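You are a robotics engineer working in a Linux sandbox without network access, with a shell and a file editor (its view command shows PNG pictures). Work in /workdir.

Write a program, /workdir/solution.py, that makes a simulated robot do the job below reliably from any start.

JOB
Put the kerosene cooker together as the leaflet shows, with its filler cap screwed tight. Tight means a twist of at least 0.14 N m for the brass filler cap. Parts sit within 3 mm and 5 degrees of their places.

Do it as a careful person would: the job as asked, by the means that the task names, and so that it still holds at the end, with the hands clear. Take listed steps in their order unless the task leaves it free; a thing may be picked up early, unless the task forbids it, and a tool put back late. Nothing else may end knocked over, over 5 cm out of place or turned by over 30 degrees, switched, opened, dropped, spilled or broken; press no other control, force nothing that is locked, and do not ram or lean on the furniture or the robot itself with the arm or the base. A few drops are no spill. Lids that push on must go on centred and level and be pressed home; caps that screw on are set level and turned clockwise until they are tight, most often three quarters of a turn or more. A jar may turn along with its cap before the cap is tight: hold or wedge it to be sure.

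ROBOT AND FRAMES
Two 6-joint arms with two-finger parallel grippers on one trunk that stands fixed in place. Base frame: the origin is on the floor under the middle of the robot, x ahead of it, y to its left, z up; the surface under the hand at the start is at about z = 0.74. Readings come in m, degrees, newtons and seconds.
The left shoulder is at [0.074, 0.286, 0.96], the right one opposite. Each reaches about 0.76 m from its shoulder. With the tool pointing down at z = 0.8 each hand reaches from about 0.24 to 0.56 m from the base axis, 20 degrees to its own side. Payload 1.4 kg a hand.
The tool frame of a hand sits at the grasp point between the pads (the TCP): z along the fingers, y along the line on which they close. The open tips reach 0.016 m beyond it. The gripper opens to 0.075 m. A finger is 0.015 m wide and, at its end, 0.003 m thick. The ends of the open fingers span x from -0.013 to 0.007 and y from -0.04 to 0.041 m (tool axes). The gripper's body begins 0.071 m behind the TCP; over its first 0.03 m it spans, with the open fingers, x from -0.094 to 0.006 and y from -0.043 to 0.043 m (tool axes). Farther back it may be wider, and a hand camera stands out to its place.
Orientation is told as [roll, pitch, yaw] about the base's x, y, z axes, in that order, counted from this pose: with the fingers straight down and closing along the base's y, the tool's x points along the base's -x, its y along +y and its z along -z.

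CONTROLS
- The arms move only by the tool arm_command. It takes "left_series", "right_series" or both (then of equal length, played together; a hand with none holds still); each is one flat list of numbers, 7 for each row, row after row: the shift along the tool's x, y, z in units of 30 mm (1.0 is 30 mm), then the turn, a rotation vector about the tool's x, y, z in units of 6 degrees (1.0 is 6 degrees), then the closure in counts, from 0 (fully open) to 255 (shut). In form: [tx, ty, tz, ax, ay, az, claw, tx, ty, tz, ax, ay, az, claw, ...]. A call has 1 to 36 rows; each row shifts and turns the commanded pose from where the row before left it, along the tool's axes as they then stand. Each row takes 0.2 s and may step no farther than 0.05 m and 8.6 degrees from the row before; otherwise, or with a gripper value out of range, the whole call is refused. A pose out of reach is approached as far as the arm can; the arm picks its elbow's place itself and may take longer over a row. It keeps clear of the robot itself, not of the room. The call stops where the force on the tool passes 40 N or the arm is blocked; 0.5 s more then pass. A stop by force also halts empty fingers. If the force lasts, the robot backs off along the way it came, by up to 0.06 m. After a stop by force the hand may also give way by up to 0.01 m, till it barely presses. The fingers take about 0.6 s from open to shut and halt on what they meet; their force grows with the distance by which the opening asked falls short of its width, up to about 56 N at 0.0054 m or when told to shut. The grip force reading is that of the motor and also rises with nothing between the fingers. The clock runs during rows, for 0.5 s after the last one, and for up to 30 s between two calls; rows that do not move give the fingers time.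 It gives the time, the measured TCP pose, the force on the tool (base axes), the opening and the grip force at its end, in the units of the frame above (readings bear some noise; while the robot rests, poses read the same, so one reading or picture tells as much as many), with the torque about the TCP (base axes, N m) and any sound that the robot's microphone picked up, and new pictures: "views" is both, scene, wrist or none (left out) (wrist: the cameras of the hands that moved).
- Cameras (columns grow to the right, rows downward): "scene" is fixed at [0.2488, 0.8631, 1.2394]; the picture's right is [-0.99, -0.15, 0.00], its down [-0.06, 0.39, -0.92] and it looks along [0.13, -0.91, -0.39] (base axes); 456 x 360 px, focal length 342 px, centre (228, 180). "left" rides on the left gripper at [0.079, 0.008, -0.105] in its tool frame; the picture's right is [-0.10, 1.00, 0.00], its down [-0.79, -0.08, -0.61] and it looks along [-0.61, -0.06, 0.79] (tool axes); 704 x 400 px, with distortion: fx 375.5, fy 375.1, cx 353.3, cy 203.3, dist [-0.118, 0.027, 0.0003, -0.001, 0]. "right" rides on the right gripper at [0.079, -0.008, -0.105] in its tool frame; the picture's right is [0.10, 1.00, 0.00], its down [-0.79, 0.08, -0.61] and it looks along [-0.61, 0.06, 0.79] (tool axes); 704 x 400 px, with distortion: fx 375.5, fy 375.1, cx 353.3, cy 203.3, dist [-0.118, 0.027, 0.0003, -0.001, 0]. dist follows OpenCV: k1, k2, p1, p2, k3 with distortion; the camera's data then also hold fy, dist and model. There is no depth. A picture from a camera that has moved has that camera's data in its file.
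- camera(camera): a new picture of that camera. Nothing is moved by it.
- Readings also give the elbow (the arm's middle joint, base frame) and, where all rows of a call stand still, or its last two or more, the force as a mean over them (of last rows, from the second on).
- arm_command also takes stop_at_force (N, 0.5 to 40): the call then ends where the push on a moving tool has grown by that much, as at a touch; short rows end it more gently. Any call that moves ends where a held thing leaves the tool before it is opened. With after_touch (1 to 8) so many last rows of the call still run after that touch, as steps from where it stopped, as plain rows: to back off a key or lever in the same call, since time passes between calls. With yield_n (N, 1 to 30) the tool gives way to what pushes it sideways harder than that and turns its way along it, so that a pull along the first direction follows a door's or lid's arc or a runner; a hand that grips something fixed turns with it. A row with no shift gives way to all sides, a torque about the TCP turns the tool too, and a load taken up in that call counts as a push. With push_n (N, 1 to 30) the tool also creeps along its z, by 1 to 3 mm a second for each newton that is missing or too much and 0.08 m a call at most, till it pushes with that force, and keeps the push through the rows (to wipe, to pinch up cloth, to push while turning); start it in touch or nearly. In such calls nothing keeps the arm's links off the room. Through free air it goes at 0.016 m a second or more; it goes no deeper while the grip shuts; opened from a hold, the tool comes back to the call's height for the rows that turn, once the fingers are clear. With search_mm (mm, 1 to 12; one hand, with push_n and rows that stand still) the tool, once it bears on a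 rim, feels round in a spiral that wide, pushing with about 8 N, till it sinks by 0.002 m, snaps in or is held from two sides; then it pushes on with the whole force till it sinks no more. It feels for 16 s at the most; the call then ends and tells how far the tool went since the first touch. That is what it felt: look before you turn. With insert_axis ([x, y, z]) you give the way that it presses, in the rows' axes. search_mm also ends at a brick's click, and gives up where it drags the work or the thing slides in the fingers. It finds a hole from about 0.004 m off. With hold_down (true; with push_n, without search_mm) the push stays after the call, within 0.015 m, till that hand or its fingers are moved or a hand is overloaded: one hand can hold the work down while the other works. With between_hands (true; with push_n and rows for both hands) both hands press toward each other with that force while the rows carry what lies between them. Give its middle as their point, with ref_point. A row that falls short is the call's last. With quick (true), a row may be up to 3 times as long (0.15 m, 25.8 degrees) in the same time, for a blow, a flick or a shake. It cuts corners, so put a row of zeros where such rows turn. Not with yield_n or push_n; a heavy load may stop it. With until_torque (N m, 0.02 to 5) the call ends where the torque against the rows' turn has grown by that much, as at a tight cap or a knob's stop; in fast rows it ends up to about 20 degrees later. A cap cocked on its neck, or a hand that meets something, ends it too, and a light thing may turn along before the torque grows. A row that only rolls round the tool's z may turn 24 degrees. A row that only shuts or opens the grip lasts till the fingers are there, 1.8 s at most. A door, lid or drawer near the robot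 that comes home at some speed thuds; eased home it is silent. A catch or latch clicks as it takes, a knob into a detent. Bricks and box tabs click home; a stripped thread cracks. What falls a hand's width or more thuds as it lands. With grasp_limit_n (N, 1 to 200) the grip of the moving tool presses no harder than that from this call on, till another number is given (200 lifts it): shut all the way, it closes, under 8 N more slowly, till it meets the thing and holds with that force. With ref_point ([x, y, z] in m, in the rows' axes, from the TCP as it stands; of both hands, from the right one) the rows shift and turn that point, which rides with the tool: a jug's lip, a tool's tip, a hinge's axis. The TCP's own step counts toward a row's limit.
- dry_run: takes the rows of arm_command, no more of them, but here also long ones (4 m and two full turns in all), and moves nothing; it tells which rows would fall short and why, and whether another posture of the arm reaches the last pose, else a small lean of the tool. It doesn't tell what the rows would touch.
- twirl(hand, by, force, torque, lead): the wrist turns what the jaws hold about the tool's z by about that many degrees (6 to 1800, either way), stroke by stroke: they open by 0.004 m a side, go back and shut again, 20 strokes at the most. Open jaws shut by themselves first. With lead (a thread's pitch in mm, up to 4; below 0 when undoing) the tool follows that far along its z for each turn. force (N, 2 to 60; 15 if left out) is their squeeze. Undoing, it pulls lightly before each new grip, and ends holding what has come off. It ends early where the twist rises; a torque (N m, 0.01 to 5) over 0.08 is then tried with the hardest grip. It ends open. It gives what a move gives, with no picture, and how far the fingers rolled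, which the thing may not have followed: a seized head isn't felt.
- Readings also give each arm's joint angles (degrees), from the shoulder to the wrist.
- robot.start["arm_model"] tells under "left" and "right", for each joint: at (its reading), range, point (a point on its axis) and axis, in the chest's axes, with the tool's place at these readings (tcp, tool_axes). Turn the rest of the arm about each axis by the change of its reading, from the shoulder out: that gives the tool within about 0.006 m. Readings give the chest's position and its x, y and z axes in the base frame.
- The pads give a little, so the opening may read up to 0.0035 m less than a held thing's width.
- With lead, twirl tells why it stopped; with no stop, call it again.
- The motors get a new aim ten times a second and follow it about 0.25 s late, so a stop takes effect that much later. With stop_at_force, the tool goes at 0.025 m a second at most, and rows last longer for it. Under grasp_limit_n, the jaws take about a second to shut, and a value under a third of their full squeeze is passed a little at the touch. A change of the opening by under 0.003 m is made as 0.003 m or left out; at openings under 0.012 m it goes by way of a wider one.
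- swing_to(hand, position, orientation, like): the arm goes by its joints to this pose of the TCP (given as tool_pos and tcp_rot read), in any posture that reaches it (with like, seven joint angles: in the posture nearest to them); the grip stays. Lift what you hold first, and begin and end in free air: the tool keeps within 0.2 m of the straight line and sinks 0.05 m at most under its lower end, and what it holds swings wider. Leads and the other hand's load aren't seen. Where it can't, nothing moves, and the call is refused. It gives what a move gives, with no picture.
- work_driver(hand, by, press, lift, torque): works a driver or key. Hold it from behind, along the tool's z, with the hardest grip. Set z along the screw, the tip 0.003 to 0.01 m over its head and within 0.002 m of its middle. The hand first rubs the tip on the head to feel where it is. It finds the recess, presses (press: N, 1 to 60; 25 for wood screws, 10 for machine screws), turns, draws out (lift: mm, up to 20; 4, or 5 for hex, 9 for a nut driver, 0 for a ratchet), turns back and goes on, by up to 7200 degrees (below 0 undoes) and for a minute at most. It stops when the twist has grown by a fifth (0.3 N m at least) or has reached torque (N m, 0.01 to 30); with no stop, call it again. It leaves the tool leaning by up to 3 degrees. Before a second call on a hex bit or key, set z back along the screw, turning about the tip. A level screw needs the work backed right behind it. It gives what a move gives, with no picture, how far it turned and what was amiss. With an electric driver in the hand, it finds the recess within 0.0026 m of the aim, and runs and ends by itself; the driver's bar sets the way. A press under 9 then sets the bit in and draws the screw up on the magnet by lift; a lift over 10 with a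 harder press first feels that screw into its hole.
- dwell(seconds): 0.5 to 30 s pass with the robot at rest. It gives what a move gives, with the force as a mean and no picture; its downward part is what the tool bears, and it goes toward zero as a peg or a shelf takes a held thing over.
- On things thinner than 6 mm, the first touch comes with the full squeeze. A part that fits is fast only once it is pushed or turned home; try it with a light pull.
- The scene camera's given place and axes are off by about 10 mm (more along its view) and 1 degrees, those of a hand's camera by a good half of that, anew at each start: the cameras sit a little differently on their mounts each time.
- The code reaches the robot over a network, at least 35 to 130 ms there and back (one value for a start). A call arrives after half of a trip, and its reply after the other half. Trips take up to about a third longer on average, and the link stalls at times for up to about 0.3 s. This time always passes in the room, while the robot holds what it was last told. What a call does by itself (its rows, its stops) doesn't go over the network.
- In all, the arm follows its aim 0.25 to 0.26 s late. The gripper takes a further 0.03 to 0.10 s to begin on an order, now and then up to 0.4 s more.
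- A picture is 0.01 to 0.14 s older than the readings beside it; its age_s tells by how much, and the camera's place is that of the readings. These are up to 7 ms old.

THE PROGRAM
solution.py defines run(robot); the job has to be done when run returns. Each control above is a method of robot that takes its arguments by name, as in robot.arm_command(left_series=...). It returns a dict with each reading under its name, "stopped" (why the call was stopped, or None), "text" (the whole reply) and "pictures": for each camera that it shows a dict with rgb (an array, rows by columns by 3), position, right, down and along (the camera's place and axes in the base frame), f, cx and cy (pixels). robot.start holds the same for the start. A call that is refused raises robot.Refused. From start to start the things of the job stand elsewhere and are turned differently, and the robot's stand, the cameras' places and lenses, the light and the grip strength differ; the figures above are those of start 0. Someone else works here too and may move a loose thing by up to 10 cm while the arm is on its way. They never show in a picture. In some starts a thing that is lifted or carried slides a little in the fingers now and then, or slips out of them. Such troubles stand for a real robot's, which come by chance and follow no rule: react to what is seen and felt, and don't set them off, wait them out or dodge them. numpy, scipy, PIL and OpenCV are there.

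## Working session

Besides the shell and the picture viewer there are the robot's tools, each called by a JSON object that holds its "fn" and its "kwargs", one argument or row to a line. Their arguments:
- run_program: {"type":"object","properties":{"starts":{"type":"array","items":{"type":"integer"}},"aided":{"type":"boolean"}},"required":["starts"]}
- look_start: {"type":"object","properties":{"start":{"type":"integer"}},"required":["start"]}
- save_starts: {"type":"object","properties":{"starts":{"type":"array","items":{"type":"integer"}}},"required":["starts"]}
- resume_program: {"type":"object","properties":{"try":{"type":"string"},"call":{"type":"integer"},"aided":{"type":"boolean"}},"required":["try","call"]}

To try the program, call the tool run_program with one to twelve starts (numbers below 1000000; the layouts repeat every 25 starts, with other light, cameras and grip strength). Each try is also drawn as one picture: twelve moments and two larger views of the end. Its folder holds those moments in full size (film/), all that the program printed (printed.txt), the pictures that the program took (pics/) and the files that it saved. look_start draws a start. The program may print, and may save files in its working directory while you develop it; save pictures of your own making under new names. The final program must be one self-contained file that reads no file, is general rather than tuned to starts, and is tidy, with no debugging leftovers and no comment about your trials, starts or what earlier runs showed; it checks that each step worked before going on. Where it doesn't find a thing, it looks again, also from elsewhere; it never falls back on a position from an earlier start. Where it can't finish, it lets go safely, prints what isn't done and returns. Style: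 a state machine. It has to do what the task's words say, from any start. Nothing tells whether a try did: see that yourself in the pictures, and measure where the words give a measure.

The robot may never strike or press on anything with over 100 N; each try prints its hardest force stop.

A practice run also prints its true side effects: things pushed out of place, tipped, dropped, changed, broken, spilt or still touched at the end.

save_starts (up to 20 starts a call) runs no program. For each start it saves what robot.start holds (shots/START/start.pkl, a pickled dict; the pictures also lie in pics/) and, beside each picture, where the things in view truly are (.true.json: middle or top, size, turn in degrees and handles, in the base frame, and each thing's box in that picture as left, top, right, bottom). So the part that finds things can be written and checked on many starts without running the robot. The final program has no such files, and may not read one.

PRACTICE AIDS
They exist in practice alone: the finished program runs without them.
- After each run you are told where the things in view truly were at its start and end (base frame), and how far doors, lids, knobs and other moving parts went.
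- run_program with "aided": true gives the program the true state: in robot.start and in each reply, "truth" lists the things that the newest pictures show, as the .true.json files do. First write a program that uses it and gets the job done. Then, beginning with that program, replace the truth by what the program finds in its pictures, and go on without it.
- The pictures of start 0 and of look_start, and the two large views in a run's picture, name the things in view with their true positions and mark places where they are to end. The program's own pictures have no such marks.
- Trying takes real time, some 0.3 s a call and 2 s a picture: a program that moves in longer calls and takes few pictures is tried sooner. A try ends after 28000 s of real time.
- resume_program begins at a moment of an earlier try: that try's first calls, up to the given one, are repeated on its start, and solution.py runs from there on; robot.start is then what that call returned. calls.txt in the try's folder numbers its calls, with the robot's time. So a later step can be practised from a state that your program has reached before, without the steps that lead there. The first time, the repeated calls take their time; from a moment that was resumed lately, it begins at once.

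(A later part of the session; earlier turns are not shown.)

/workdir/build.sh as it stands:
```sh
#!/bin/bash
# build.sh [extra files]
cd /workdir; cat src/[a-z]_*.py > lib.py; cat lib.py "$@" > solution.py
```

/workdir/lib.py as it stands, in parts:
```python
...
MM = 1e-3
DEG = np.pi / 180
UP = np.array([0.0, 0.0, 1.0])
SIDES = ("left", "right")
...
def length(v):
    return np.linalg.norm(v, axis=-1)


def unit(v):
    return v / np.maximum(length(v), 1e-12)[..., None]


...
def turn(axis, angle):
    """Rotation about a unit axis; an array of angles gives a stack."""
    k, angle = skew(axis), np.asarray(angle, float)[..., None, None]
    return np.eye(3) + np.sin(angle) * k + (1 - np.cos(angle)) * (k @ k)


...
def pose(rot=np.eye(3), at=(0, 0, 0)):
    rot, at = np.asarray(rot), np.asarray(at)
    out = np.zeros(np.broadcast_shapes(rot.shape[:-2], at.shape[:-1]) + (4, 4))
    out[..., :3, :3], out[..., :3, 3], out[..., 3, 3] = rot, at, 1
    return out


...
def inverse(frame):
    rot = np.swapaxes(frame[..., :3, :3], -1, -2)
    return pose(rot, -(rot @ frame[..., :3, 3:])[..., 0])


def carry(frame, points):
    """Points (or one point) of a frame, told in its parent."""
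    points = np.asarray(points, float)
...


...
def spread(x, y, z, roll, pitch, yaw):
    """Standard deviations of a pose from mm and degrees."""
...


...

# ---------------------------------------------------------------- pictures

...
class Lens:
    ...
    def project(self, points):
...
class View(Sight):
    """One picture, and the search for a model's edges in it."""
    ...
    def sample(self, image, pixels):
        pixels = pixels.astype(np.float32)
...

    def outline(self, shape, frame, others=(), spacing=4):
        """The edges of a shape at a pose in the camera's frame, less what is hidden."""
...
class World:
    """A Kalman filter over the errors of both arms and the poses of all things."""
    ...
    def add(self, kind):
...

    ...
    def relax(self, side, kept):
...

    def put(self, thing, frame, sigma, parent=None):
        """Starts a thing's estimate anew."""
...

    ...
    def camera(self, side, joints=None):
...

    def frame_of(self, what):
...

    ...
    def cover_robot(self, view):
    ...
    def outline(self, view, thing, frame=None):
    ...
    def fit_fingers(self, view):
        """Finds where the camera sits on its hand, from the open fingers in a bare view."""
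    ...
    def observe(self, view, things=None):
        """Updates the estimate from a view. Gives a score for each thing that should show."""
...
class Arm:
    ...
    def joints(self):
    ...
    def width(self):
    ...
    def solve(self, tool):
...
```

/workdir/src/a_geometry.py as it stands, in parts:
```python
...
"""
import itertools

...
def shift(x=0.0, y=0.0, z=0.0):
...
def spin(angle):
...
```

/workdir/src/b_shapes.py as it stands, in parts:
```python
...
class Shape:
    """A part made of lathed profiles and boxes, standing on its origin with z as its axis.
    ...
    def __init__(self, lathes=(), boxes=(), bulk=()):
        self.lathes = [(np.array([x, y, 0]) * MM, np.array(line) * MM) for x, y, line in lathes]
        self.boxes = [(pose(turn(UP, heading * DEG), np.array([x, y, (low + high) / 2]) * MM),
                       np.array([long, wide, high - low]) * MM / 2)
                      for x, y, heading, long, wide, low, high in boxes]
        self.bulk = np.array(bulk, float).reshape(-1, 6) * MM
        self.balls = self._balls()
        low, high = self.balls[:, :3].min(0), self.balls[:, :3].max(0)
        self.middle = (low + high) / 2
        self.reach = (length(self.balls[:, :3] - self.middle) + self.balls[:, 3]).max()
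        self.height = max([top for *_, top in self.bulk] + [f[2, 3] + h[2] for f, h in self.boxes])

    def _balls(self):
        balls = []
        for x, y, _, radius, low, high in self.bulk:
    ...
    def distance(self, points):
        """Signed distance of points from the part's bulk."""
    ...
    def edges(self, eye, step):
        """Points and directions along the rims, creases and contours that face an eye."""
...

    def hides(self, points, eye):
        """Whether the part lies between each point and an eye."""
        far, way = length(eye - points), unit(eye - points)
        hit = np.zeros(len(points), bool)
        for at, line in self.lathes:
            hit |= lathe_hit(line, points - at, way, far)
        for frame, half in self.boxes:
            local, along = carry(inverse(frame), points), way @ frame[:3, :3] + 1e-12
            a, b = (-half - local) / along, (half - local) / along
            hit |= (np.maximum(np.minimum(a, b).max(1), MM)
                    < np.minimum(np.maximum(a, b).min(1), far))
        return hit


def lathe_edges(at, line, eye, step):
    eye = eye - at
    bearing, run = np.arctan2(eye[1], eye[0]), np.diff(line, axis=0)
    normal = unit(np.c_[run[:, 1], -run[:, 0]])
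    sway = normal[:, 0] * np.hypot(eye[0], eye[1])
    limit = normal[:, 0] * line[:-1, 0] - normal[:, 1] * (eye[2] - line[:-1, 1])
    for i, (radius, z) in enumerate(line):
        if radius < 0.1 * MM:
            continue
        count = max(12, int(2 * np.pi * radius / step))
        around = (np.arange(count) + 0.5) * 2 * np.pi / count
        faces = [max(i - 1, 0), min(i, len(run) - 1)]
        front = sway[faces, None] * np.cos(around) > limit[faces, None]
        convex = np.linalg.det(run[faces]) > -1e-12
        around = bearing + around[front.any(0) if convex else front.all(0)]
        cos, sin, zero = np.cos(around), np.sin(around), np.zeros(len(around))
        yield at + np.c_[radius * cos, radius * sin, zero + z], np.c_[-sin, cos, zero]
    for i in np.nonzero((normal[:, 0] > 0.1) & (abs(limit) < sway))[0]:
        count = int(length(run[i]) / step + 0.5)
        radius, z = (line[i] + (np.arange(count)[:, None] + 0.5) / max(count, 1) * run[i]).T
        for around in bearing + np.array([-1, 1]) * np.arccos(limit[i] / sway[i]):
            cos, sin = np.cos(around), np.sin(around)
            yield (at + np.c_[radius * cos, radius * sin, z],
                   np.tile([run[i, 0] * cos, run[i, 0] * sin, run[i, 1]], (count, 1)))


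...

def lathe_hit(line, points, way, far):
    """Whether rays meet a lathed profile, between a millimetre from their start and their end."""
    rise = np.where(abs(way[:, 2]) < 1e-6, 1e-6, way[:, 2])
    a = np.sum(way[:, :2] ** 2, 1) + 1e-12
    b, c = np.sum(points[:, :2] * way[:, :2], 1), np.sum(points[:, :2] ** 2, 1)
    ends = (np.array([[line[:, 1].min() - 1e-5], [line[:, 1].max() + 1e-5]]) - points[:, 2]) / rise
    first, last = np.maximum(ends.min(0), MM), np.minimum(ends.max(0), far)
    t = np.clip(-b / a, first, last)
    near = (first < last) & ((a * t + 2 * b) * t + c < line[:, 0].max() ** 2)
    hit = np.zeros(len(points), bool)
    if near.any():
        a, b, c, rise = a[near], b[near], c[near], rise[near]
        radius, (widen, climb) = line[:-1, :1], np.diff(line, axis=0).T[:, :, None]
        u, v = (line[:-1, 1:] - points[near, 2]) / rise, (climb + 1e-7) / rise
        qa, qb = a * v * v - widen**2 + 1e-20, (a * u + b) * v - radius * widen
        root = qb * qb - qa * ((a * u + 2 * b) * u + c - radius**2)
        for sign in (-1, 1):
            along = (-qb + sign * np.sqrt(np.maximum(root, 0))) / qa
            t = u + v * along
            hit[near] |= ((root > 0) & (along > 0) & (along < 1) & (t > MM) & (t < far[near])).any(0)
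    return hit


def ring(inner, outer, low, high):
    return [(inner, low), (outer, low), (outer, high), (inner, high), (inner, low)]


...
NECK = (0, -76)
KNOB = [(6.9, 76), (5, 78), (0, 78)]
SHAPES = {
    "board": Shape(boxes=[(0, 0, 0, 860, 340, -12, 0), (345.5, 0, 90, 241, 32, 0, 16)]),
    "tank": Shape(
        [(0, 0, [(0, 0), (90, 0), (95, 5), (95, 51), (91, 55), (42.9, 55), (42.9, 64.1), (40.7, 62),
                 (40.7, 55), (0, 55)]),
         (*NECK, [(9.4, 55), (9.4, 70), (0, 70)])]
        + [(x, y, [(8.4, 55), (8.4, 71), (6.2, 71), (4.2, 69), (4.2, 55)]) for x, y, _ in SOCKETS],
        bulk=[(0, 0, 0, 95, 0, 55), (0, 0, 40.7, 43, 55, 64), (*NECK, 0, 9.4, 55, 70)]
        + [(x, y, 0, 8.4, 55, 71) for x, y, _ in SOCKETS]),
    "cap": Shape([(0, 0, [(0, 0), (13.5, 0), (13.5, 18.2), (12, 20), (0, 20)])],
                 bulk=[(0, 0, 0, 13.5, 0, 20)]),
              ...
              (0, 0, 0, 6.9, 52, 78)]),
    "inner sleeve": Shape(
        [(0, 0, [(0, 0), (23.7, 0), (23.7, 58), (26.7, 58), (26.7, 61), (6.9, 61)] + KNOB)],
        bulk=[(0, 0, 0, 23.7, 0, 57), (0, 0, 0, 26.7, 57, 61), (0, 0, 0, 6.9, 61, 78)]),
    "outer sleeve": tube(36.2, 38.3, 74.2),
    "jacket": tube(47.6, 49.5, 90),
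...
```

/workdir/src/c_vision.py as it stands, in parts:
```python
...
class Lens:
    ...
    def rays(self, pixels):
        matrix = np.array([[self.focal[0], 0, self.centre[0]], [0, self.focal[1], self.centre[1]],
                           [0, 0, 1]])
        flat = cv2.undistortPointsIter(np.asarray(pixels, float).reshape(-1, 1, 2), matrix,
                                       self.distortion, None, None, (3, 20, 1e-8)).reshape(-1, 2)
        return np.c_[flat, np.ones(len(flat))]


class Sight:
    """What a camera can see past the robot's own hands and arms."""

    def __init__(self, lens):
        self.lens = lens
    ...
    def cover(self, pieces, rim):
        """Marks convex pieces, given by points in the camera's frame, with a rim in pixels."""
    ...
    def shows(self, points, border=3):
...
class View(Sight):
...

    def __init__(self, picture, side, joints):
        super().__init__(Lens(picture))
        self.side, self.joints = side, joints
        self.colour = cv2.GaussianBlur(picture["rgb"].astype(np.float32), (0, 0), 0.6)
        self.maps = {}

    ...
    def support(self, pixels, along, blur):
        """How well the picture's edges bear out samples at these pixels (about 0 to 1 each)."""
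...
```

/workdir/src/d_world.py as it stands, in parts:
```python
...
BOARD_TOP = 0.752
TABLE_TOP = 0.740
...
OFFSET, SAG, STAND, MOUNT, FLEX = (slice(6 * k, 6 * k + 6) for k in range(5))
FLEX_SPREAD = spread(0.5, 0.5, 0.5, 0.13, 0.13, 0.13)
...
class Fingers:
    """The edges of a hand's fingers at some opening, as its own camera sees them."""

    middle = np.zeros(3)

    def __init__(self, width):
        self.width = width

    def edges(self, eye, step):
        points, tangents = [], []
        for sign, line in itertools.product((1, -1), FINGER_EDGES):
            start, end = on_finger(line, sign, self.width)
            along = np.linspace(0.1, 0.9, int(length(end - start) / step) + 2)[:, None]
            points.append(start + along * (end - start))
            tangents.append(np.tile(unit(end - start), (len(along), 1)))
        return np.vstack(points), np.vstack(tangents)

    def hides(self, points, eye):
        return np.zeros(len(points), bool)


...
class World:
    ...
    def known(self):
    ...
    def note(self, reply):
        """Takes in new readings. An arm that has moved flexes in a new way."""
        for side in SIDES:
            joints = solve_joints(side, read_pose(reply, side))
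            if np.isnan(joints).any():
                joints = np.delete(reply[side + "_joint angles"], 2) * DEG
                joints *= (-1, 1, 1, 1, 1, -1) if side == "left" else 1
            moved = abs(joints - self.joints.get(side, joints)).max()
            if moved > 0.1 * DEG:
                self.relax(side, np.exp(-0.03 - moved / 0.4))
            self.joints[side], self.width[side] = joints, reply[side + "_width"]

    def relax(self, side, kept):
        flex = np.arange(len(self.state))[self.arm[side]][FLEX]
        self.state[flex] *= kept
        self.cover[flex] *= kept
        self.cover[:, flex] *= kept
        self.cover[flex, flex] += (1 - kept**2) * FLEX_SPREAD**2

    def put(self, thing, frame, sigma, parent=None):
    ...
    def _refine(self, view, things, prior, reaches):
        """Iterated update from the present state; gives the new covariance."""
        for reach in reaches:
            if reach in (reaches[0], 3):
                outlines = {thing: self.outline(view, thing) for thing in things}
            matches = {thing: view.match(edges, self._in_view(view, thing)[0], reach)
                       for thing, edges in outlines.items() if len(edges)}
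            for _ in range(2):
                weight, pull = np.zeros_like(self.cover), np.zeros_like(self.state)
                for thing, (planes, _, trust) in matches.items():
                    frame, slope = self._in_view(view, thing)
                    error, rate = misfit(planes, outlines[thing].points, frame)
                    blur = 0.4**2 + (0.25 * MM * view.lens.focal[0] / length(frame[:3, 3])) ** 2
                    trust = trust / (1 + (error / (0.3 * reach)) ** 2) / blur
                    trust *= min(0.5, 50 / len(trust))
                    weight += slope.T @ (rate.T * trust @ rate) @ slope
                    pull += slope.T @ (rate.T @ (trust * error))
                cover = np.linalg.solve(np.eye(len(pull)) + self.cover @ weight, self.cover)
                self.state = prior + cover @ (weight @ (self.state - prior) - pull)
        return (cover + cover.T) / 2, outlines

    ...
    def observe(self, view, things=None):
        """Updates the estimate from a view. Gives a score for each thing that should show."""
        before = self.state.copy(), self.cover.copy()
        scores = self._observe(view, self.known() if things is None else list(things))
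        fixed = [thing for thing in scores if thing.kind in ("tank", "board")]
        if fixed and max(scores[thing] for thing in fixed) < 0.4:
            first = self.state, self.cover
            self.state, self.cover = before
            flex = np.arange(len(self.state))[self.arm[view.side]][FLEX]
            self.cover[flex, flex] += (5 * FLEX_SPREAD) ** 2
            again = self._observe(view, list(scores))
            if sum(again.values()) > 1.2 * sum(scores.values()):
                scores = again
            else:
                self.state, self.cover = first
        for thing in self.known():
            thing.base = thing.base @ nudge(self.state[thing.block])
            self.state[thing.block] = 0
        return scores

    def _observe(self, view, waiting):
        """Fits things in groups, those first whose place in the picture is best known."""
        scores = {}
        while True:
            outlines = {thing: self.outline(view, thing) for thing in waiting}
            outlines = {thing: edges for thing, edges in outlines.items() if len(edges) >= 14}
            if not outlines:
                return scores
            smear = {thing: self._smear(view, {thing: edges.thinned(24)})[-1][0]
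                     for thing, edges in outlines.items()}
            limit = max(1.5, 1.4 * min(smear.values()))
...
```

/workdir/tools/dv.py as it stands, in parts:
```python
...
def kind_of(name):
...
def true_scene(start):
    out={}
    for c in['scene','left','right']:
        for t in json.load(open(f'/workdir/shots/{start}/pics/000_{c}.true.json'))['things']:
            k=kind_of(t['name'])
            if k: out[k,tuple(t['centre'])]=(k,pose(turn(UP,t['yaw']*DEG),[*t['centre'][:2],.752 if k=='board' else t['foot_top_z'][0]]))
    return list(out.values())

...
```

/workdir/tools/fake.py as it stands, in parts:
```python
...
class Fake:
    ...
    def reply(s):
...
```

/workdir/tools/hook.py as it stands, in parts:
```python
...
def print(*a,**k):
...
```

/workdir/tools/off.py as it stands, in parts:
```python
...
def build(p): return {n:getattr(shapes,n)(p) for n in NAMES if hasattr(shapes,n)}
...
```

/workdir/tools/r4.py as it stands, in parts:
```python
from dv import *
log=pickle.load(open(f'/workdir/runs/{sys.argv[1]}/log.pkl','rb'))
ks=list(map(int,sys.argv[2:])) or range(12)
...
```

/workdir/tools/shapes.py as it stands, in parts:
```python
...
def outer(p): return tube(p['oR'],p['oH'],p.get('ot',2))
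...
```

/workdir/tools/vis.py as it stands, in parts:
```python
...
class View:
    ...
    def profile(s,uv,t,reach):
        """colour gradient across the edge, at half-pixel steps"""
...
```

View /workdir/v/a.png

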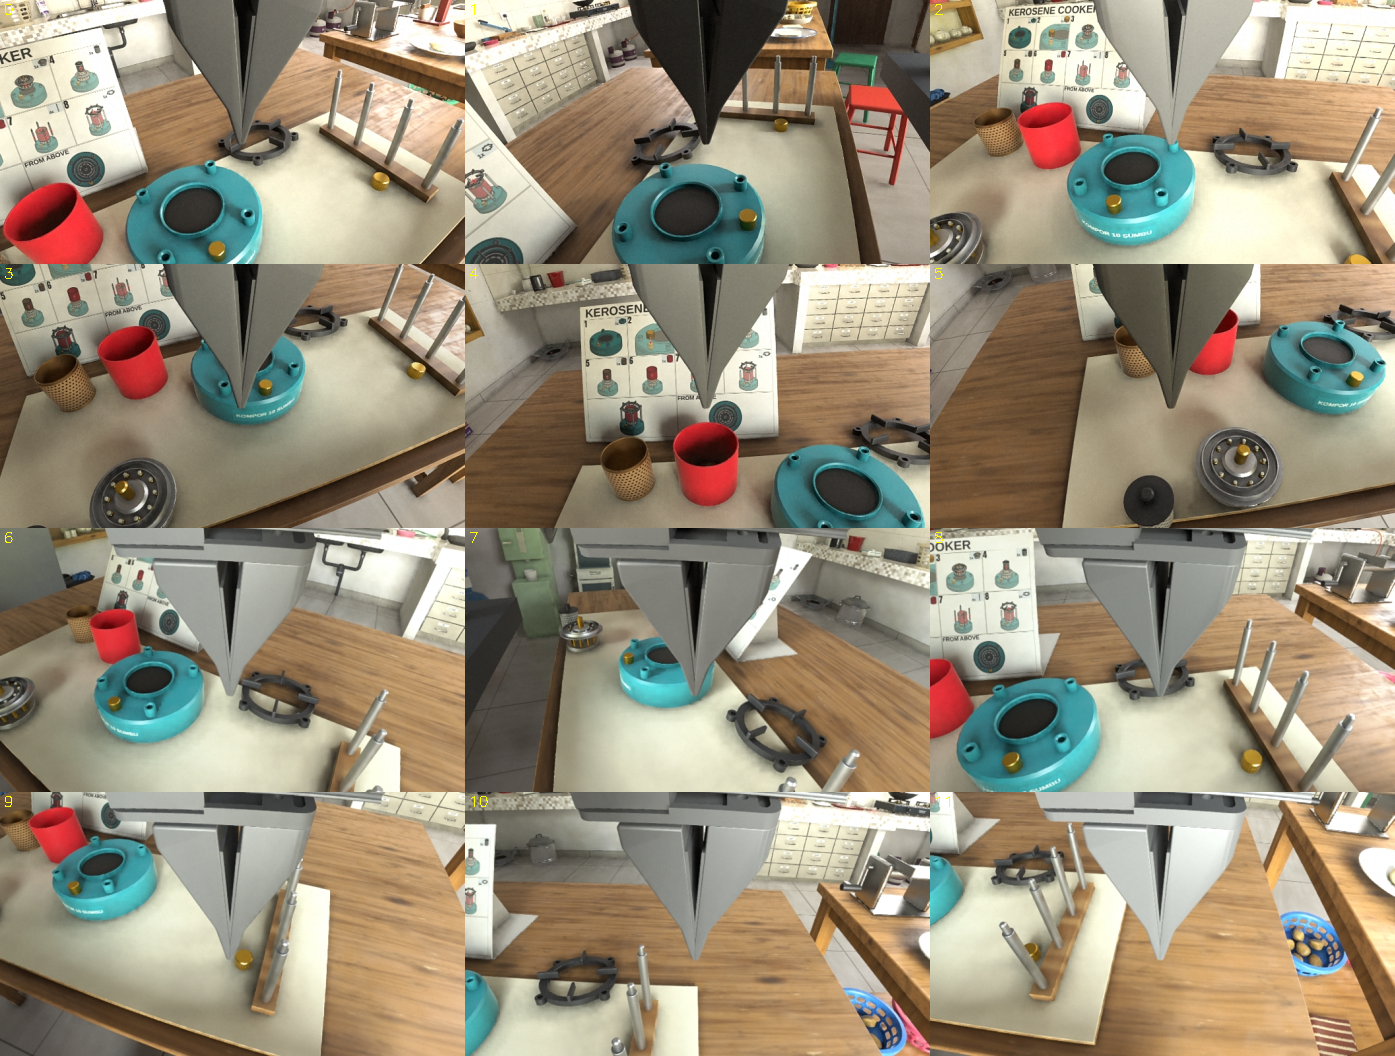

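```bash
cd /workdir; python3 - <<'E'
import re
p='src/b_shapes.py';s=open(p).read()
old=s[s.index('    def hides(self, points, eye):'):s.index('def lathe_edges')]
new='''    def first_hit(self, points, ways):
        """How far each ray goes till it meets the part, leaving out its first millimetre."""
        hits = [lathe_hit(line, points - at, ways) for at, line in self.lathes]
        for frame, half in self.boxes:
            local, along = carry(inverse(frame), points), ways @ frame[:3, :3] + 1e-12
            a, b = (-half - local) / along, (half - local) / along
            enter = np.maximum(np.minimum(a, b).max(1), MM)
            hits.append(np.where(enter < np.maximum(a, b).min(1), enter, np.inf))
        return np.min(hits, 0)

    def hides(self, points, eye):
        """Whether the part lies between each point and an eye."""
        return self.first_hit(points, unit(eye - points)) < length(eye - points)

    def sketches(self, eyes):
        """For each eye, a fixed count of visible edge points with their directions."""
        away = eyes - self.middle
        keys = np.round(np.c_[5 * unit(away), 2.5 * np.log(length(away))]).astype(int)
        keys, which = np.unique(keys, axis=0, return_inverse=True)
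        for key in {*map(tuple, keys)} - {*self.sketched}:
            eye = self.middle + unit(np.array(key[:3]) + 0.01) * np.exp(key[3] / 2.5)
            points, tangents = self.edges(eye, self.reach / 14)
            shown = np.nonzero(~self.hides(points, eye))[0]
            shown = shown[np.linspace(0, len(shown) - 1, self.samples).astype(int)]
            self.sketched[key] = np.c_[points[shown], tangents[shown]]
        found = np.array([self.sketched[tuple(key)] for key in keys])[which.ravel()]
        return found[..., :3], found[..., 3:]


'''
s=s.replace(old,new)
old=s[s.index('def lathe_hit'):s.index('def ring(')]
new='''def lathe_hit(line, points, ways):
    """How far rays go till they meet a lathed profile."""
    rise = np.where(abs(ways[:, 2]) < 1e-6, 1e-6, ways[:, 2])
    a = np.sum(ways[:, :2] ** 2, 1) + 1e-12
    b, c = np.sum(points[:, :2] * ways[:, :2], 1), np.sum(points[:, :2] ** 2, 1)
    ends = (np.array([[line[:, 1].min() - 1e-5], [line[:, 1].max() + 1e-5]]) - points[:, 2]) / rise
    first, last = np.maximum(ends.min(0), MM), ends.max(0)
    t = np.clip(-b / a, first, last)
    near = (first < last) & ((a * t + 2 * b) * t + c < line[:, 0].max() ** 2)
    hits = np.full(len(points), np.inf)
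    if near.any():
        a, b, c, rise = a[near], b[near], c[near], rise[near]
        radius, (widen, climb) = line[:-1, :1], np.diff(line, axis=0).T[:, :, None]
        u, v = (line[:-1, 1:] - points[near, 2]) / rise, (climb + 1e-7) / rise
        qa, qb = a * v * v - widen**2 + 1e-20, (a * u + b) * v - radius * widen
        root = qb * qb - qa * ((a * u + 2 * b) * u + c - radius**2)
        along = (np.multiply.outer((-1, 1), np.sqrt(np.maximum(root, 0))) - qb) / qa
        t = u + v * along
        hits[near] = np.where((root >= 0) & (along > 0) & (along < 1) & (t > MM), t, np.inf).min((0, 1))
    return hits


'''
s=s.replace(old,new)
s=s.replace('''[f[2, 3] + h[2] for f, h in self.boxes])
''','''[f[2, 3] + h[2] for f, h in self.boxes])
        self.radius = (length(self.balls[:, :2]) + self.balls[:, 3]).max()
        self.samples, self.sketched = int(40 + 300 * self.radius), {}
''')
open(p,'w').write(s)
E
./build.sh; cd tools; cat > c1.py <<'E'
from dv import *
from hook0 import *
# seeded replay of the surveys: gives true-ish camera poses, colours of the parts
import glob
out={}
for d in sorted(glob.glob('/workdir/runs/01[45]_*')):
    log=pickle.load(open(d+'/log.pkl','rb'));w=World(log['start'])
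    for s in SIDES: w.fit_fingers(View(log['start']['pictures'][s],s,w.joints[s]))
    T=all_truth(log)
    for t in T:
        k,F=tframe(t);th=w.add(k);w.put(th,F,spread(.5,.5,.2,.1,.1,.5) if t['tilt']<2 else spread(4,4,4,15,15,5))
    res={}
    for p in log['pics']:
        v=replay_view(w,p);sc=w.observe(v)
        for t,s in sc.items():
            if s>.3 and t.kind!='board':
                e=w.outline(v,t);F=inverse(w.camera(v.side))@w.frame_of(t)
                px=v.lens.project(carry(F,t.shape.middle+.7*(e.points-t.shape.middle)));c=v.sample(v.colour,px[None])[0]
                h=cv2.cvtColor(c[None]/255,cv2.COLOR_RGB2HSV)[0];res.setdefault(t.kind,[]).append(np.r_[np.median((h[:,0]+30)%360-30),np.median(h[:,1]),np.median(h[:,2]),s])
    print(d[-11:],' | '.join(f'{k[:4]} {len(r)} '+'%.0f %.2f %.2f s%.2f'%tuple(np.median(r,0)) for k,r in sorted(res.items()) if k in('tank','cap','jacket','outer sleeve','inner sleeve')))
E
cat > hook0.py <<'E'
from dv import *
def tframe(t):
    k=kind_of(t['name']);return k,pose(turn(UP,t['yaw']*DEG),[*t['centre'][:2],.752 if k=='board' else t['foot_top_z'][0]])
def all_truth(log):
    T={}
    for p in log['pics'][:12]:
        for t in p['truth'] or []:
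            if kind_of(t['name']) and not any(t['name']==n and length(np.array(c)-t['centre'])<.01 for n,c in T): T[t['name'],tuple(t['centre'])]=t
    return list(T.values())
def replay_view(w,p):
    for s in SIDES:
        moved=abs(p['joints'][s]-w.joints[s]).max()
        if moved>.1*DEG: w.relax(s,np.exp(-.03-moved/.4))
    w.joints=dict(p['joints']);w.width=dict(p['width'])
    v=View(p['pic'],p['side'],w.joints[p['side']].copy());w.cover_robot(v);return v
E
export OMP_NUM_THREADS=1; time python3 c1.py
```

```text
/014_start1 cap 1 35 0.69 0.50 s0.38 | inne 4 53 0.06 0.24 s0.41 | jack 9 0 0.77 0.47 s0.56 | oute 6 31 0.61 0.37 s0.43 | tank 12 182 0.49 0.51 s0.45
014_start10 cap 4 41 0.72 0.56 s0.51 | inne 6 95 0.10 0.28 s0.40 | jack 9 -2 0.78 0.69 s0.60 | oute 6 33 0.58 0.46 s0.49 | tank 12 186 0.61 0.52 s0.45
/014_start2 cap 6 45 0.52 0.67 s0.37 | inne 5 206 0.18 0.27 s0.37 | jack 10 -4 0.76 0.52 s0.52 | oute 6 32 0.51 0.34 s0.41 | tank 12 192 0.58 0.42 s0.42
/014_start3 cap 6 44 0.74 0.47 s0.53 | inne 4 166 0.07 0.19 s0.38 | jack 10 -2 0.74 0.61 s0.60 | oute 6 33 0.54 0.32 s0.42 | tank 11 186 0.54 0.39 s0.44
/014_start4 cap 2 39 0.78 0.47 s0.48 | inne 1 48 0.04 0.18 s0.53 | jack 8 -1 0.79 0.62 s0.62 | oute 7 31 0.58 0.35 s0.49 | tank 12 180 0.49 0.38 s0.50
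/014_start5 cap 5 42 0.77 0.35 s0.51 | inne 5 73 0.06 0.17 s0.45 | jack 10 -2 0.81 0.52 s0.58 | oute 8 31 0.62 0.29 s0.45 | tank 12 187 0.62 0.43 s0.49
/014_start6 cap 5 43 0.74 0.44 s0.46 | inne 4 203 0.10 0.22 s0.37 | jack 9 -3 0.76 0.68 s0.55 | oute 6 33 0.53 0.37 s0.44 | tank 12 190 0.60 0.49 s0.44
/014_start7 cap 7 41 0.74 0.70 s0.52 | inne 2 42 0.11 0.19 s0.44 | jack 8 -1 0.78 0.73 s0.63 | oute 6 31 0.59 0.37 s0.49 | tank 12 183 0.57 0.48 s0.50
/014_start8 cap 5 42 0.73 0.43 s0.45 | inne 5 199 0.09 0.20 s0.42 | jack 11 -2 0.78 0.67 s0.58 | oute 9 31 0.55 0.36 s0.49 | tank 12 189 0.52 0.43 s0.44
/014_start9 cap 5 39 0.76 0.51 s0.53 | inne 3 188 0.04 0.18 s0.44 | jack 9 -2 0.79 0.59 s0.62 | oute 6 29 0.55 0.39 s0.46 | tank 12 188 0.56 0.44 s0.48
015_start11 inne 6 127 0.09 0.26 s0.44 | jack 12 -2 0.76 0.77 s0.58 | oute 9 33 0.58 0.37 s0.52 | tank 12 186 0.52 0.39 s0.48
015_start13 cap 2 41 0.78 0.59 s0.47 | inne 5 47 0.09 0.23 s0.44 | jack 12 -0 0.80 0.73 s0.58 | oute 8 31 0.60 0.39 s0.51 | tank 12 177 0.52 0.39 s0.48
015_start15 cap 6 44 0.75 0.44 s0.50 | inne 4 199 0.09 0.25 s0.34 | jack 9 -4 0.77 0.76 s0.59 | oute 6 32 0.52 0.38 s0.44 | tank 12 190 0.64 0.61 s0.48
015_start17 cap 5 42 0.51 0.56 s0.48 | inne 7 205 0.06 0.18 s0.49 | jack 10 -2 0.77 0.48 s0.59 | oute 8 31 0.60 0.29 s0.50 | tank 12 187 0.60 0.39 s0.49
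015_start18 cap 3 43 0.76 0.33 s0.47 | inne 5 209 0.09 0.23 s0.41 | jack 9 -3 0.79 0.61 s0.58 | oute 5 31 0.48 0.48 s0.41 | tank 12 190 0.64 0.42 s0.48
015_start19 cap 6 40 0.78 0.54 s0.43 | inne 8 210 0.10 0.20 s0.46 | jack 10 -3 0.79 0.66 s0.60 | oute 7 33 0.52 0.39 s0.49 | tank 12 188 0.62 0.49 s0.48
real	2m40.678s
user	2m37.216s
sys	0m1.278s
```

```bash
cd /workdir; python3 - <<'E'
p='src/b_shapes.py';s=open(p).read()
s=s.replace('''KNOB = [(6.9, 76), (5, 78), (0, 78)]
''','''KNOB = [(6.9, 76), (5, 78), (0, 78)]
DRUM = (0, 0, [(0, 0), (90, 0), (95, 5), (95, 51), (91, 55), (42.9, 55), (42.9, 64.1), (40.7, 62),
               (40.7, 55), (0, 55)])
''')
s=s.replace('''        [(0, 0, [(0, 0), (90, 0), (95, 5), (95, 51), (91, 55), (42.9, 55), (42.9, 64.1), (40.7, 62),
                 (40.7, 55), (0, 55)]),
         (*NECK, [(9.4, 55), (9.4, 70), (0, 70)])]
''','''        [DRUM, (*NECK, [(9.4, 55), (9.4, 70), (0, 70)])]
''')
s=s.replace('''    "tank": Shape(
''','''    "drum": Shape([DRUM], bulk=[(0, 0, 0, 95, 0, 55)]),
    "neck": Shape([(0, 0, [(9.4, 0), (9.4, 15), (0, 15)])], bulk=[(0, 0, 0, 9.4, 0, 15)]),
    "tank": Shape(
''')
s=s.replace('''[(0, 0), (13.5, 0), (13.5, 18.2), (12, 20), (0, 20)]''','''[(9.8, 0), (13.5, 0), (13.5, 18.2), (12, 20), (0, 20)]),
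                  (0, 0, [(0, 10), (9.8, 10), (9.8, 0)]''')
open(p,'w').write(s)

p='src/c_vision.py';s=open(p).read()
s=s.replace('''    def __init__(self, picture, side, joints):
        super().__init__(Lens(picture))
        self.side, self.joints = side, joints
''','''    def __init__(self, picture, side, joints):
        super().__init__(Lens(picture))
        self.side, self.joints, self.camera = side, joints, None
''')
open(p,'w').write(s)

p='src/d_world.py';s=open(p).read()
s=s.replace('''            moved = abs(joints - self.joints.get(side, joints)).max()
            if moved > 0.1 * DEG:
                self.relax(side, np.exp(-0.03 - moved / 0.4))
            self.joints[side], self.width[side] = joints, reply[side + "_width"]

    def relax(self, side, kept):
        flex = np.arange(len(self.state))[self.arm[side]][FLEX]
        self.state[flex] *= kept
        self.cover[flex] *= kept
        self.cover[:, flex] *= kept
        self.cover[flex, flex] += (1 - kept**2) * FLEX_SPREAD**2
''','''            self.move(side, joints)
            self.width[side] = reply[side + "_width"]

    def move(self, side, joints):
        """An arm that has moved flexes in a new way."""
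        moved = abs(joints - self.joints.get(side, joints)).max()
        self.joints[side] = joints
        if moved > 0.1 * DEG:
            flex, kept = self.flex(side), np.exp(-0.03 - moved / 0.4)
            self.state[flex] *= kept
            self.cover[flex] *= kept
            self.cover[:, flex] *= kept
            self.cover[flex, flex] += (1 - kept**2) * FLEX_SPREAD**2

    def flex(self, side):
        return np.arange(len(self.state))[self.arm[side]][FLEX]
''')
s=s.replace('''"""Takes in new readings. An arm that has moved flexes in a new way."""''','''"""Takes in new readings."""''')
s=s.replace('''            flex = np.arange(len(self.state))[self.arm[view.side]][FLEX]
            self.cover[flex, flex] += (5''','''            flex = self.flex(view.side)
            self.cover[flex, flex] += (5''')
s=s.replace('''            self.state[thing.block] = 0
        return scores
''','''            self.state[thing.block] = 0
        view.camera = self.camera(view.side)
        return scores

    def recall(self, views):
        """Updates the estimate from earlier views of things that have not moved since."""
        now = dict(self.joints)
        for view in views:
            self.move(view.side, view.joints)
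            self.observe(view)
        for side in SIDES:
            self.move(side, now[side])
''')
s=s.replace('''                    weight += slope.T @ (rate.T * trust @ rate) @ slope
                    pull += slope.T @ (rate.T @ (trust * error))
''','''                    # The model's width and height are a little unsure, and so say little of distance.
                    sizes = rate[:, :3] * outlines[thing].points * thing.shape.leeway
                    sizes = np.c_[sizes[:, :2].sum(1), sizes[:, 2]]
                    weighted = rate.T * trust
                    weighted -= weighted @ sizes @ np.linalg.solve(
                        np.eye(2) + sizes.T * trust @ sizes, sizes.T * trust)
                    weight += slope.T @ (weighted @ rate) @ slope
                    pull += slope.T @ (weighted @ error)
''')
s=s.replace('''    middle = np.zeros(3)
''','''    middle = leeway = np.zeros(3)
''')
open(p,'w').write(s)
p='src/b_shapes.py';s=open(p).read()
s=s.replace('''        self.samples, self.sketched''','''        self.leeway = 0.2 * MM / np.array([self.radius, self.radius, self.height])
        self.samples, self.sketched''')
open(p,'w').write(s)
E
git init -q . 2>/dev/null; cat > .gitignore <<'E'
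*
!src/
!src/*
!tools/
!tools/*.py
!build.sh
!.gitignore
E
git add -A >/dev/null; git -c user.name=a -c user.email=a@b commit -qm wip
mv src/g_job.py src/h_job.py
cat > src/g_search.py <<'E'
# ---------------------------------------------------------------- finding things

# Hue and its tolerance (degrees), and the ranges of saturation and of brightness.
TEAL, BRASS = (186, 24, 0.3, 1, 0.08, 1), (42, 9, 0.45, 1, 0.1, 1)
DARK, GREY = (0, 180, 0, 0.35, 0, 0.4), (0, 180, 0, 0.35, 0, 1)
TINTS = {"drum": TEAL, "tank": TEAL, "neck": BRASS, "cap": BRASS, "inner sleeve": DARK,
         "support": DARK, "burner": GREY, "leg": GREY, "board": (0, 180, 0, 0.3, 0.3, 1),
         "jacket": (-2, 12, 0.5, 1, 0.08, 1), "outer sleeve": (32, 12, 0.3, 1, 0, 0.7)}
WORK_AREA = np.array([(0.17, -0.66), (0.72, 0.66)])
CELL = 2 * MM


def tinted(view, kind):
    """How nearly each pixel, or one beside it, has the colour of a kind of thing."""
    hue, within, pale, rich, dark, bright = TINTS[kind]
    h, s, v = np.moveaxis(cv2.cvtColor(view.colour / 255, cv2.COLOR_RGB2HSV), -1, 0)
    beyond = np.max([abs((h - hue + 180) % 360 - 180) / within - 1, (pale - s) / 0.2, (s - rich) / 0.2,
                     (dark - v) / 0.1, (v - bright) / 0.2], 0)
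    return cv2.dilate(cv2.blur(np.clip(1 - 2 * beyond, 0, 1), (3, 3)), np.ones((5, 5)))


def tilt_of(frame):
    return np.arccos(np.clip(frame[..., 2, 2], -1, 1))


def grid(low, high, step):
    return np.dstack(np.meshgrid(*(np.arange(a, b, step) for a, b in zip(low, high)))).reshape(-1, 2)


class Relief:
    """The height of the table and of the things on it."""

    def __init__(self, world, skip=()):
        self.spots = grid(*WORK_AREA, CELL)
        self.heights = np.full(len(self.spots), TABLE_TOP)
        self.size = np.round((self.spots[-1] - self.spots[0]) / CELL).astype(int) + 1
        for thing in world.known():
            if thing not in skip:
                self.add(thing.shape, world.frame_of(thing))

    def add(self, shape, frame):
        near = length(self.spots - carry(frame, shape.middle)[:2]) < shape.reach
        above = carry(inverse(frame), np.c_[self.spots[near], np.full(near.sum(), 1.2)])
        drop = shape.first_hit(above, np.tile(-frame[2, :3], (len(above), 1)))
        self.heights[near] = np.maximum(self.heights[near], 1.2 - drop)

    def at(self, points):
        cell = np.clip(np.round((points[..., :2] - self.spots[0]) / CELL).astype(int), 0, self.size - 1)
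        return self.heights[cell[..., 1] * self.size[0] + cell[..., 0]]

    def lower(self, shape, frames):
        """The poses, let down till the part touches."""
        balls = shape.balls[:: len(shape.balls) // 80 + 1]
        points = carry(frames, balls[:, :3])
        frames = frames.copy()
        frames[..., 2, 3] -= (points[..., 2] - balls[:, 3] - self.at(points)).min(-1)
        return frames


class Search:
    """Looks for things in several views at once, past those that are known."""

    def __init__(self, world, views, skip=()):
        self.world, self.views, self.chance = world, views, world.chance
        self.relief = Relief(world, skip)
        self.depths = [view.depth.copy() for view in views]
        self.tints, self.tint_kind = [], None
        for thing in world.known():
            if thing not in skip and thing.kind != "board":
                self.screen(thing.shape, world.frame_of(thing))

    def take_in(self, thing):
        frame = self.world.frame_of(thing)
        self.relief.add(thing.shape, frame)
        self.screen(thing.shape, frame)

    def screen(self, shape, frame):
        """Marks what a thing hides in each view."""
        for view, depth in zip(self.views, self.depths):
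            back, rays = inverse(frame) @ view.camera, view.lens.coarse_rays
            ways = unit(rays) @ back[:3, :3].T
            near = length(np.cross(shape.middle - back[:3, 3], ways)) < shape.reach
            far = np.full(len(rays), 9, np.float32)
            far[near] = shape.first_hit(np.tile(back[:3, 3], (near.sum(), 1)), ways[near]) / length(rays[near])
            far = cv2.erode(far.reshape(len(depth) // 2, -1), np.ones((3, 3)))
            np.minimum(depth, far.repeat(2, 0).repeat(2, 1), out=depth)

    def rate(self, kind, frames, blur):
        """How well the views bear out a thing at each pose; by colour alone without a blur."""
        shape = SHAPES[kind]
        if kind != self.tint_kind:
            self.tints, self.tint_kind = [tinted(view, kind) for view in self.views], kind
        total, count = np.zeros(len(frames)), np.zeros(len(frames))
        for view, depth, tint in zip(self.views, self.depths, self.tints):
            local = inverse(view.camera) @ frames
            middle = carry(local, shape.middle)
            near = np.nonzero((middle[:, 2] > 0.08 - shape.reach) & (
                abs(middle[:, :2]) < (1.15, 0.62) * middle[:, 2:] + 1.5 * shape.reach).all(1))[0]
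            for part in np.array_split(near, len(near) // 2000 + 1) if len(near) else ():
                points, tangents = shape.sketches(inverse(local[part])[:, :3, 3])
                seen = carry(local[part], points)
                pixels = view.lens.project(seen)
                row, column, inside = view.place(pixels)
                shown = inside & (seen[..., 2] > 0.05) & (seen[..., 2] < depth[row, column])
                marks = tint[row, column]
                if blur:
                    along = view.lens.project(carry(local[part], points + 1e-4 * tangents)) - pixels
                    marks = marks * (view.support(pixels, along, blur) + 0.1) - 0.1
                weight = np.minimum(0.35 / length(middle[part]), 1) ** 2
                total[part] += weight * (marks * shown).mean(1)
                count[part] += weight * shown.mean(1)
        return total / (count + 0.35)

    def strew(self, kind, spots, tilt=0.0):
        """Poses at rest over spots, with a tilt and any heading."""
        shape = SHAPES[kind]
        rot = turn(UP, self.chance.uniform(-np.pi, np.pi, len(spots))) @ turn((1, 0, 0), tilt)
        return self.relief.lower(shape, pose(rot, np.c_[spots, np.zeros(len(spots))] - rot @ shape.middle))

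    def improve(self, kind, frames, tilting=True):
        """The best pose, and its score, from ever finer trials round the best of some poses."""
        shape = SHAPES[kind]
        for blur, kept, step in ((4, 30, 5 * MM), (4, 14, 4 * MM), (2, 7, 2 * MM), (2, 3, MM), (2, 1, 0)):
            scores = self.rate(kind, frames, blur) - 0.02 * (abs(np.sin(2 * tilt_of(frames))) > 0.01)
            marks, order, best = carry(frames, shape.middle + np.eye(3) * shape.reach), np.argsort(-scores), []
            while len(order) and len(best) < kept:
                best.append(order[0])
                order = order[length(marks[order] - marks[order[0]]).max(1) > 2 * step]
            frames = np.repeat(frames[best], 900 // len(best), 0)
            moves = self.chance.normal(size=(len(frames), 5)) * step * self.chance.random((len(frames), 1)) * 2
            moves[:: 900 // len(best)] = 0
            moves[:, 3:] *= tilting * (self.chance.random((len(frames), 1)) < 0.5)
            rot = Rotation.from_rotvec(moves[:, [3, 4, 2]] / shape.reach).as_matrix() @ frames[:, :3, :3]
            middle = carry(frames, shape.middle) + moves[:, :3] * (1, 1, 0)
            frames = pose(rot, middle - rot @ shape.middle)
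            frames = frames if kind == "board" else self.relief.lower(shape, frames)
        return scores[best[0]], frames[0]

    def find(self, kind, tilts=(0,), around=None, within=0.13):
        """The best pose of a part at rest, anywhere or round a place, and its score."""
        spots = grid(*WORK_AREA, 7 * MM)
        if around is not None:
            spots = grid(around[:2] - within, around[:2] + within, 4 * MM)
        return max((self.improve(kind, self.strew(kind, spots, tilt)) for tilt in tilts),
                   key=lambda found: found[0])

    def find_drum(self):
        """The tank by its colour, which asks little of the cameras' poses."""
        spots = grid(*WORK_AREA, 10 * MM)
        frames = pose(at=np.c_[spots, np.full(len(spots), BOARD_TOP)])
        scores = self.rate("drum", frames, None)
        return scores.max(), frames[scores.argmax()]

    def find_neck(self, drum):
        """The tank's pose, turned so that its neck is where it shows."""
        frames = drum @ spin(np.arange(360) * DEG)
        scores = self.rate("neck", frames @ shift(*np.multiply(NECK + (55,), MM)), 4)
        return scores.max(), frames[scores.argmax()]

    def find_board(self):
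        """The board lies along the table, with its rack at either end."""
        place = self.chance.uniform((0.3, -0.25, BOARD_TOP), (0.58, 0.25, BOARD_TOP), (12000, 3))
        yaw = self.chance.choice((-90, 90), len(place)) + self.chance.normal(0, 4, len(place))
        frames = pose(turn(UP, yaw * DEG), place)
        best = frames[np.argsort(-self.rate("board", frames, 4))[:6]]
        slides = shift(x=0.0) + 0 * pose(at=np.outer(np.arange(-0.3, 0.3, 0.005), (1, 0, 0)))
        slides = pose(at=np.outer(np.arange(-0.3, 0.3, 0.005), (1, 0, 0)))
        frames = (best[:, None, None] @ slides[:, None] @ spin(np.array([0, np.pi]))).reshape(-1, 4, 4)
        return self.improve("board", frames, tilting=False)
E
python3 - <<'E'
p='/workdir/src/c_vision.py';s=open(p).read()
s=s.replace('''        return np.c_[flat, np.ones(len(flat))]
''','''        return np.c_[flat, np.ones(len(flat))]

    @functools.cached_property
    def coarse_rays(self):
        """A ray for each square of four pixels."""
        return self.rays(grid((0.5, 0.5), self.size, 2))
''')
open(p,'w').write(s)
p='/workdir/src/a_geometry.py';s=open(p).read()
s=s.replace('import itertools','import functools\nimport itertools')
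open(p,'w').write(s)
E
sed -i '/slides = shift(x=0.0)/d' src/g_search.py
./build.sh; cd tools
cat > hook0.py <<'E'
from dv import *
def tframe(t):
    k=kind_of(t['name']);return k,pose(turn(UP,t['yaw']*DEG),[*t['centre'][:2],.752 if k=='board' else t['foot_top_z'][0]])
def all_truth(log):
    T={}
    for p in log['pics'][:12]:
        for t in p['truth'] or []:
            if kind_of(t['name']) and not any(t['name']==n and length(np.array(c)-t['centre'])<.01 for n,c in T): T[t['name'],tuple(t['centre'])]=t
    return list(T.values())
def replay_view(w,p):
    for s in SIDES: w.move(s,p['joints'][s])
    w.width=dict(p['width'])
    v=View(p['pic'],p['side'],w.joints[p['side']].copy());w.cover_robot(v);v.camera=w.camera(v.side);return v
def fresh(d):
    log=pickle.load(open(d+'/log.pkl','rb'));w=World(log['start'])
    for s in SIDES: w.fit_fingers(View(log['start']['pictures'][s],s,w.joints[s]))
    return log,w
E
cat > c2.py <<'E'
from hook0 import *
import glob
np.set_printoptions(precision=0)
def yaw(F): return np.arctan2(F[1,0],F[0,0])/DEG
for n in sys.argv[1:]:
    d=glob.glob(f'/workdir/runs/01[45]_start{n}')[0];log,w=fresh(d);t0=time.time()
    T={}
    for t in all_truth(log): T.setdefault(kind_of(t['name']),[]).append(t)
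    V=[replay_view(w,p) for p in log['pics']]
    s,F=Search(w,V).find_drum();TT=tframe(T['tank'][0])[1];o=f'{n}: drum {s:.2f} {(F-TT)[:2,3]*1e3}'
    tank=w.add('tank');tank.shape=SHAPES['drum'];w.put(tank,F,spread(20,20,.3,.2,.2,0));w.recall(V)
    for v in V: v.camera=w.camera(v.side,v.joints)
    S=Search(w,V);s,F=S.find_neck(w.frame_of(tank));o+=f' {(F-TT)[:2,3]*1e3} neck {s:.2f} {yaw(F@inverse(TT)):.1f}'
    s,B=S.find_board();TB=tframe(T['board'][0])[1];o+=f' board {s:.2f} {(B-TB)[:2,3]*1e3} {yaw(B@inverse(TB)):.1f} t{time.time()-t0:.0f}'
    tank.shape=SHAPES['tank'];w.put(tank,F,spread(4,4,.3,.2,.2,3));board=w.add('board');w.put(board,B,spread(6,6,.2,.05,.05,1));w.recall(V)
    F=w.frame_of(tank);B=w.frame_of(board);o+=f' -> {(F-TT)[:2,3]*1e3} {yaw(F@inverse(TT)):.1f} {(B-TB)[:2,3]*1e3} {yaw(B@inverse(TB)):.1f} t{time.time()-t0:.0f}';print(o)
    for v in V: v.maps={}
    pickle.dump((w,V,T),open(f'/workdir/d/s{n}.pkl','wb'))
E
export OMP_NUM_THREADS=1; python3 c2.py 1 2 3
```

```text
1: drum 0.74 [ 1. -7.] [-5.  4.] neck 0.23 -0.0 board 0.30 [-6.  5.] -0.0 t12 -> [-5.  4.] 0.3 [-5.  4.] 0.1 t13
2: drum 0.70 [18. 27.] [-2. -4.] neck 0.25 -1.0 board 0.29 [-3. -3.] -0.6 t12 -> [-2. -4.] -0.7 [-3. -3.] -0.7 t14
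3: drum 0.73 [-4.  0.] [-7.  1.] neck 0.19 -0.0 board 0.32 [-8.  1.] 0.2 t12 -> [-7.  0.] 0.5 [-8.  1.] 0.2 t14bash: git: command not found
bash: git: command not found
```

```bash
cd /workdir; rm -f .gitignore; cd tools; export OMP_NUM_THREADS=1; (python3 c2.py 4 5 6 7 8 9 10 > /tmp/o1 &  python3 c2.py 11 13 15 17 18 19 > /tmp/o2; wait); cat /tmp/o1 /tmp/o2
cat > c3.py <<'E'
from hook0 import *
np.set_printoptions(precision=0)
for n in sys.argv[1:]:
    w,V,T=pickle.load(open(f'/workdir/d/s{n}.pkl','rb'));t0=time.time();tank,board=w.things
    G=w.frame_of(board)@inverse(tframe(T['board'][0])[1])
    S=Search(w,V);o=f'{n}:'
    for y in(-105,-35,35,105):
        F=w.frame_of(board)@shift(.3455,y*MM,.002);o+=' %.2f'%S.rate('leg',F[None],2)[0];th=w.add('leg');w.put(th,F,spread(1,1,1,1,1,0));S.take_in(th)
    for kind in('jacket','support','outer sleeve','burner','inner sleeve','cap'):
        s,F=S.find(kind);e=carry(F,(0,0,SHAPES[kind].height/2))-carry(G,T[kind][0]['centre'])
        th=w.add(kind);w.put(th,F,spread(1,1,1,1,1,0));S.take_in(th);s2,_=S.find(kind)
        o+=f' | {kind[:3]} {s:.2f}/{s2:.2f} {e*1e3} {tilt_of(F)/DEG:.0f}'+(f'({T[kind][0]["tilt"]})' if T[kind][0]['tilt'] else '')
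    print(o,f't{time.time()-t0:.0f}',flush=True)
E
(python3 c3.py 1 2 3 > /tmp/o1 &  python3 c3.py 7 11 18 > /tmp/o2; wait); cat /tmp/o1 /tmp/o2
```

```text
4: drum 0.76 [-3. -7.] [-3. -0.] neck 0.30 -0.0 board 0.33 [-4. -0.] -0.3 t13 -> [-3. -1.] -0.2 [-4. -1.] -0.3 t14
5: drum 0.77 [12. -8.] [-2.  1.] neck 0.23 0.0 board 0.26 [-3. -1.] -0.3 t12 -> [-2.  0.] -0.2 [-3. -0.] -0.3 t13
6: drum 0.71 [ 22. -23.] [-4.  3.] neck 0.21 0.0 board 0.28 [-5.  3.] 0.3 t12 -> [-4.  3.] 0.5 [-4.  2.] 0.4 t13
7: drum 0.68 [-20.   3.] [1. 2.] neck 0.28 1.0 board 0.30 [1. 1.] 0.4 t13 -> [1. 2.] 0.7 [1. 1.] 0.6 t14
8: drum 0.76 [-6. -9.] [-4. -3.] neck 0.26 -0.0 board 0.30 [-5. -1.] -0.2 t13 -> [-4. -2.] -0.3 [-4. -2.] -0.3 t14
9: drum 0.66 [-12.  13.] [ 4. -0.] neck 0.24 -1.0 board 0.30 [3. 0.] -0.4 t12 -> [ 4. -0.] -0.3 [ 4. -0.] -0.3 t13
10: drum 0.75 [ 12. -20.] [ 0. -0.] neck 0.18 -0.0 board 0.26 [ 1. -1.] 0.2 t13 -> [ 1. -0.] 0.2 [ 0. -0.] 0.3 t14
11: drum 0.71 [ -2. -12.] [-1. -1.] neck 0.28 1.0 board 0.29 [-2. -1.] 0.4 t12 -> [-1. -1.] 0.6 [-2. -1.] 0.6 t13
13: drum 0.69 [ 2. -3.] [ 2. -5.] neck 0.28 -0.0 board 0.29 [ 2. -4.] -0.1 t12 -> [ 2. -5.] -0.0 [ 2. -5.] -0.1 t13
15: drum 0.78 [0. 0.] [-2.  0.] neck 0.22 -0.0 board 0.32 [-2.  1.] -0.0 t12 -> [-2.  0.] 0.1 [-2.  0.] 0.0 t13
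17: drum 0.70 [-6.  6.] [ 5. -4.] neck 0.24 -0.0 board 0.28 [ 4. -3.] -0.7 t12 -> [ 5. -4.] -0.5 [ 4. -3.] -0.6 t13
18: drum 0.70 [13. 27.] [-5. -6.] neck 0.21 0.0 board 0.29 [-6. -6.] 0.1 t12 -> [-5. -6.] 0.1 [-6. -5.] 0.1 t13
19: drum 0.74 [11.  0.] [-2.  1.] neck 0.21 1.0 board 0.27 [-3.  2.] 0.6 t12 -> [-2.  2.] 0.6 [-3.  2.] 0.6 t13
1: 0.26 0.20 0.20 0.21 | jac 0.56/0.03 [-1.  0.  0.] 0 | sup 0.28/0.09 [ 0. -0.  0.] 0 | out 0.45/0.33 [-2.  0.  0.] 0 | bur 0.32/0.11 [-2. -1.  0.] 0 | inn 0.43/0.14 [-3. -1.  0.] 0 | cap 0.46/0.15 [ 3. -1.  0.] 0(180) t31
2: 0.27 0.21 0.20 0.20 | jac 0.52/-0.00 [-0.  0.  0.] 0 | sup 0.27/0.08 [ 1. -1.  0.] 0 | out 0.44/0.28 [-3.  0.  0.] 0 | bur 0.30/0.08 [ 0. -2.  0.] 0 | inn 0.36/0.08 [-5. -0.  0.] 0 | cap 0.32/0.16 [ 3. -0.  0.] 0 t26
3: 0.25 0.20 0.14 0.14 | jac 0.55/0.01 [1. 2. 0.] 0 | sup 0.27/0.10 [ 0. -0.  0.] 0 | out 0.37/0.23 [-0.  0.  0.] 0 | bur 0.30/0.08 [0. 1. 0.] 0 | inn 0.30/0.12 [0. 1. 0.] 0 | cap 0.50/0.11 [0. 1. 0.] 0 t24
7: 0.27 0.26 0.24 0.21 | jac 0.57/0.04 [ 3. -0.  0.] 0 | sup 0.23/0.05 [-0. -3. -0.] 10(9) | out 0.47/0.32 [ 4. -1.  0.] 0 | bur 0.32/0.10 [2. 2. 0.] 0 | inn 0.38/0.20 [2. 2. 0.] 1 | cap 0.44/0.14 [-2. -1.  0.] 0 t29
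11: 0.24 0.22 0.20 0.17 | jac 0.57/0.00 [ 3. -0.  0.] 0 | sup 0.29/0.11 [-3. -1.  0.] 0 | out 0.50/0.30 [3. 0. 0.] 0 | bur 0.32/0.08 [0. 1. 0.] 0 | inn 0.38/0.15 [2. 1. 0.] 0 | cap 0.09/0.07 [306. 765.   0.] 0 t24
18: 0.25 0.22 0.18 0.19 | jac 0.54/0.43 [ 3. -1.  0.] 0 | sup 0.29/0.10 [-2. -2.  0.] 0 | out 0.40/0.20 [3. 0. 0.] 0 | bur 0.31/0.08 [-0.  0.  0.] 0 | inn 0.34/0.12 [ 2. -0.  0.] 0 | cap 0.39/0.13 [-2.  1. -1.] 34(31) t24
```

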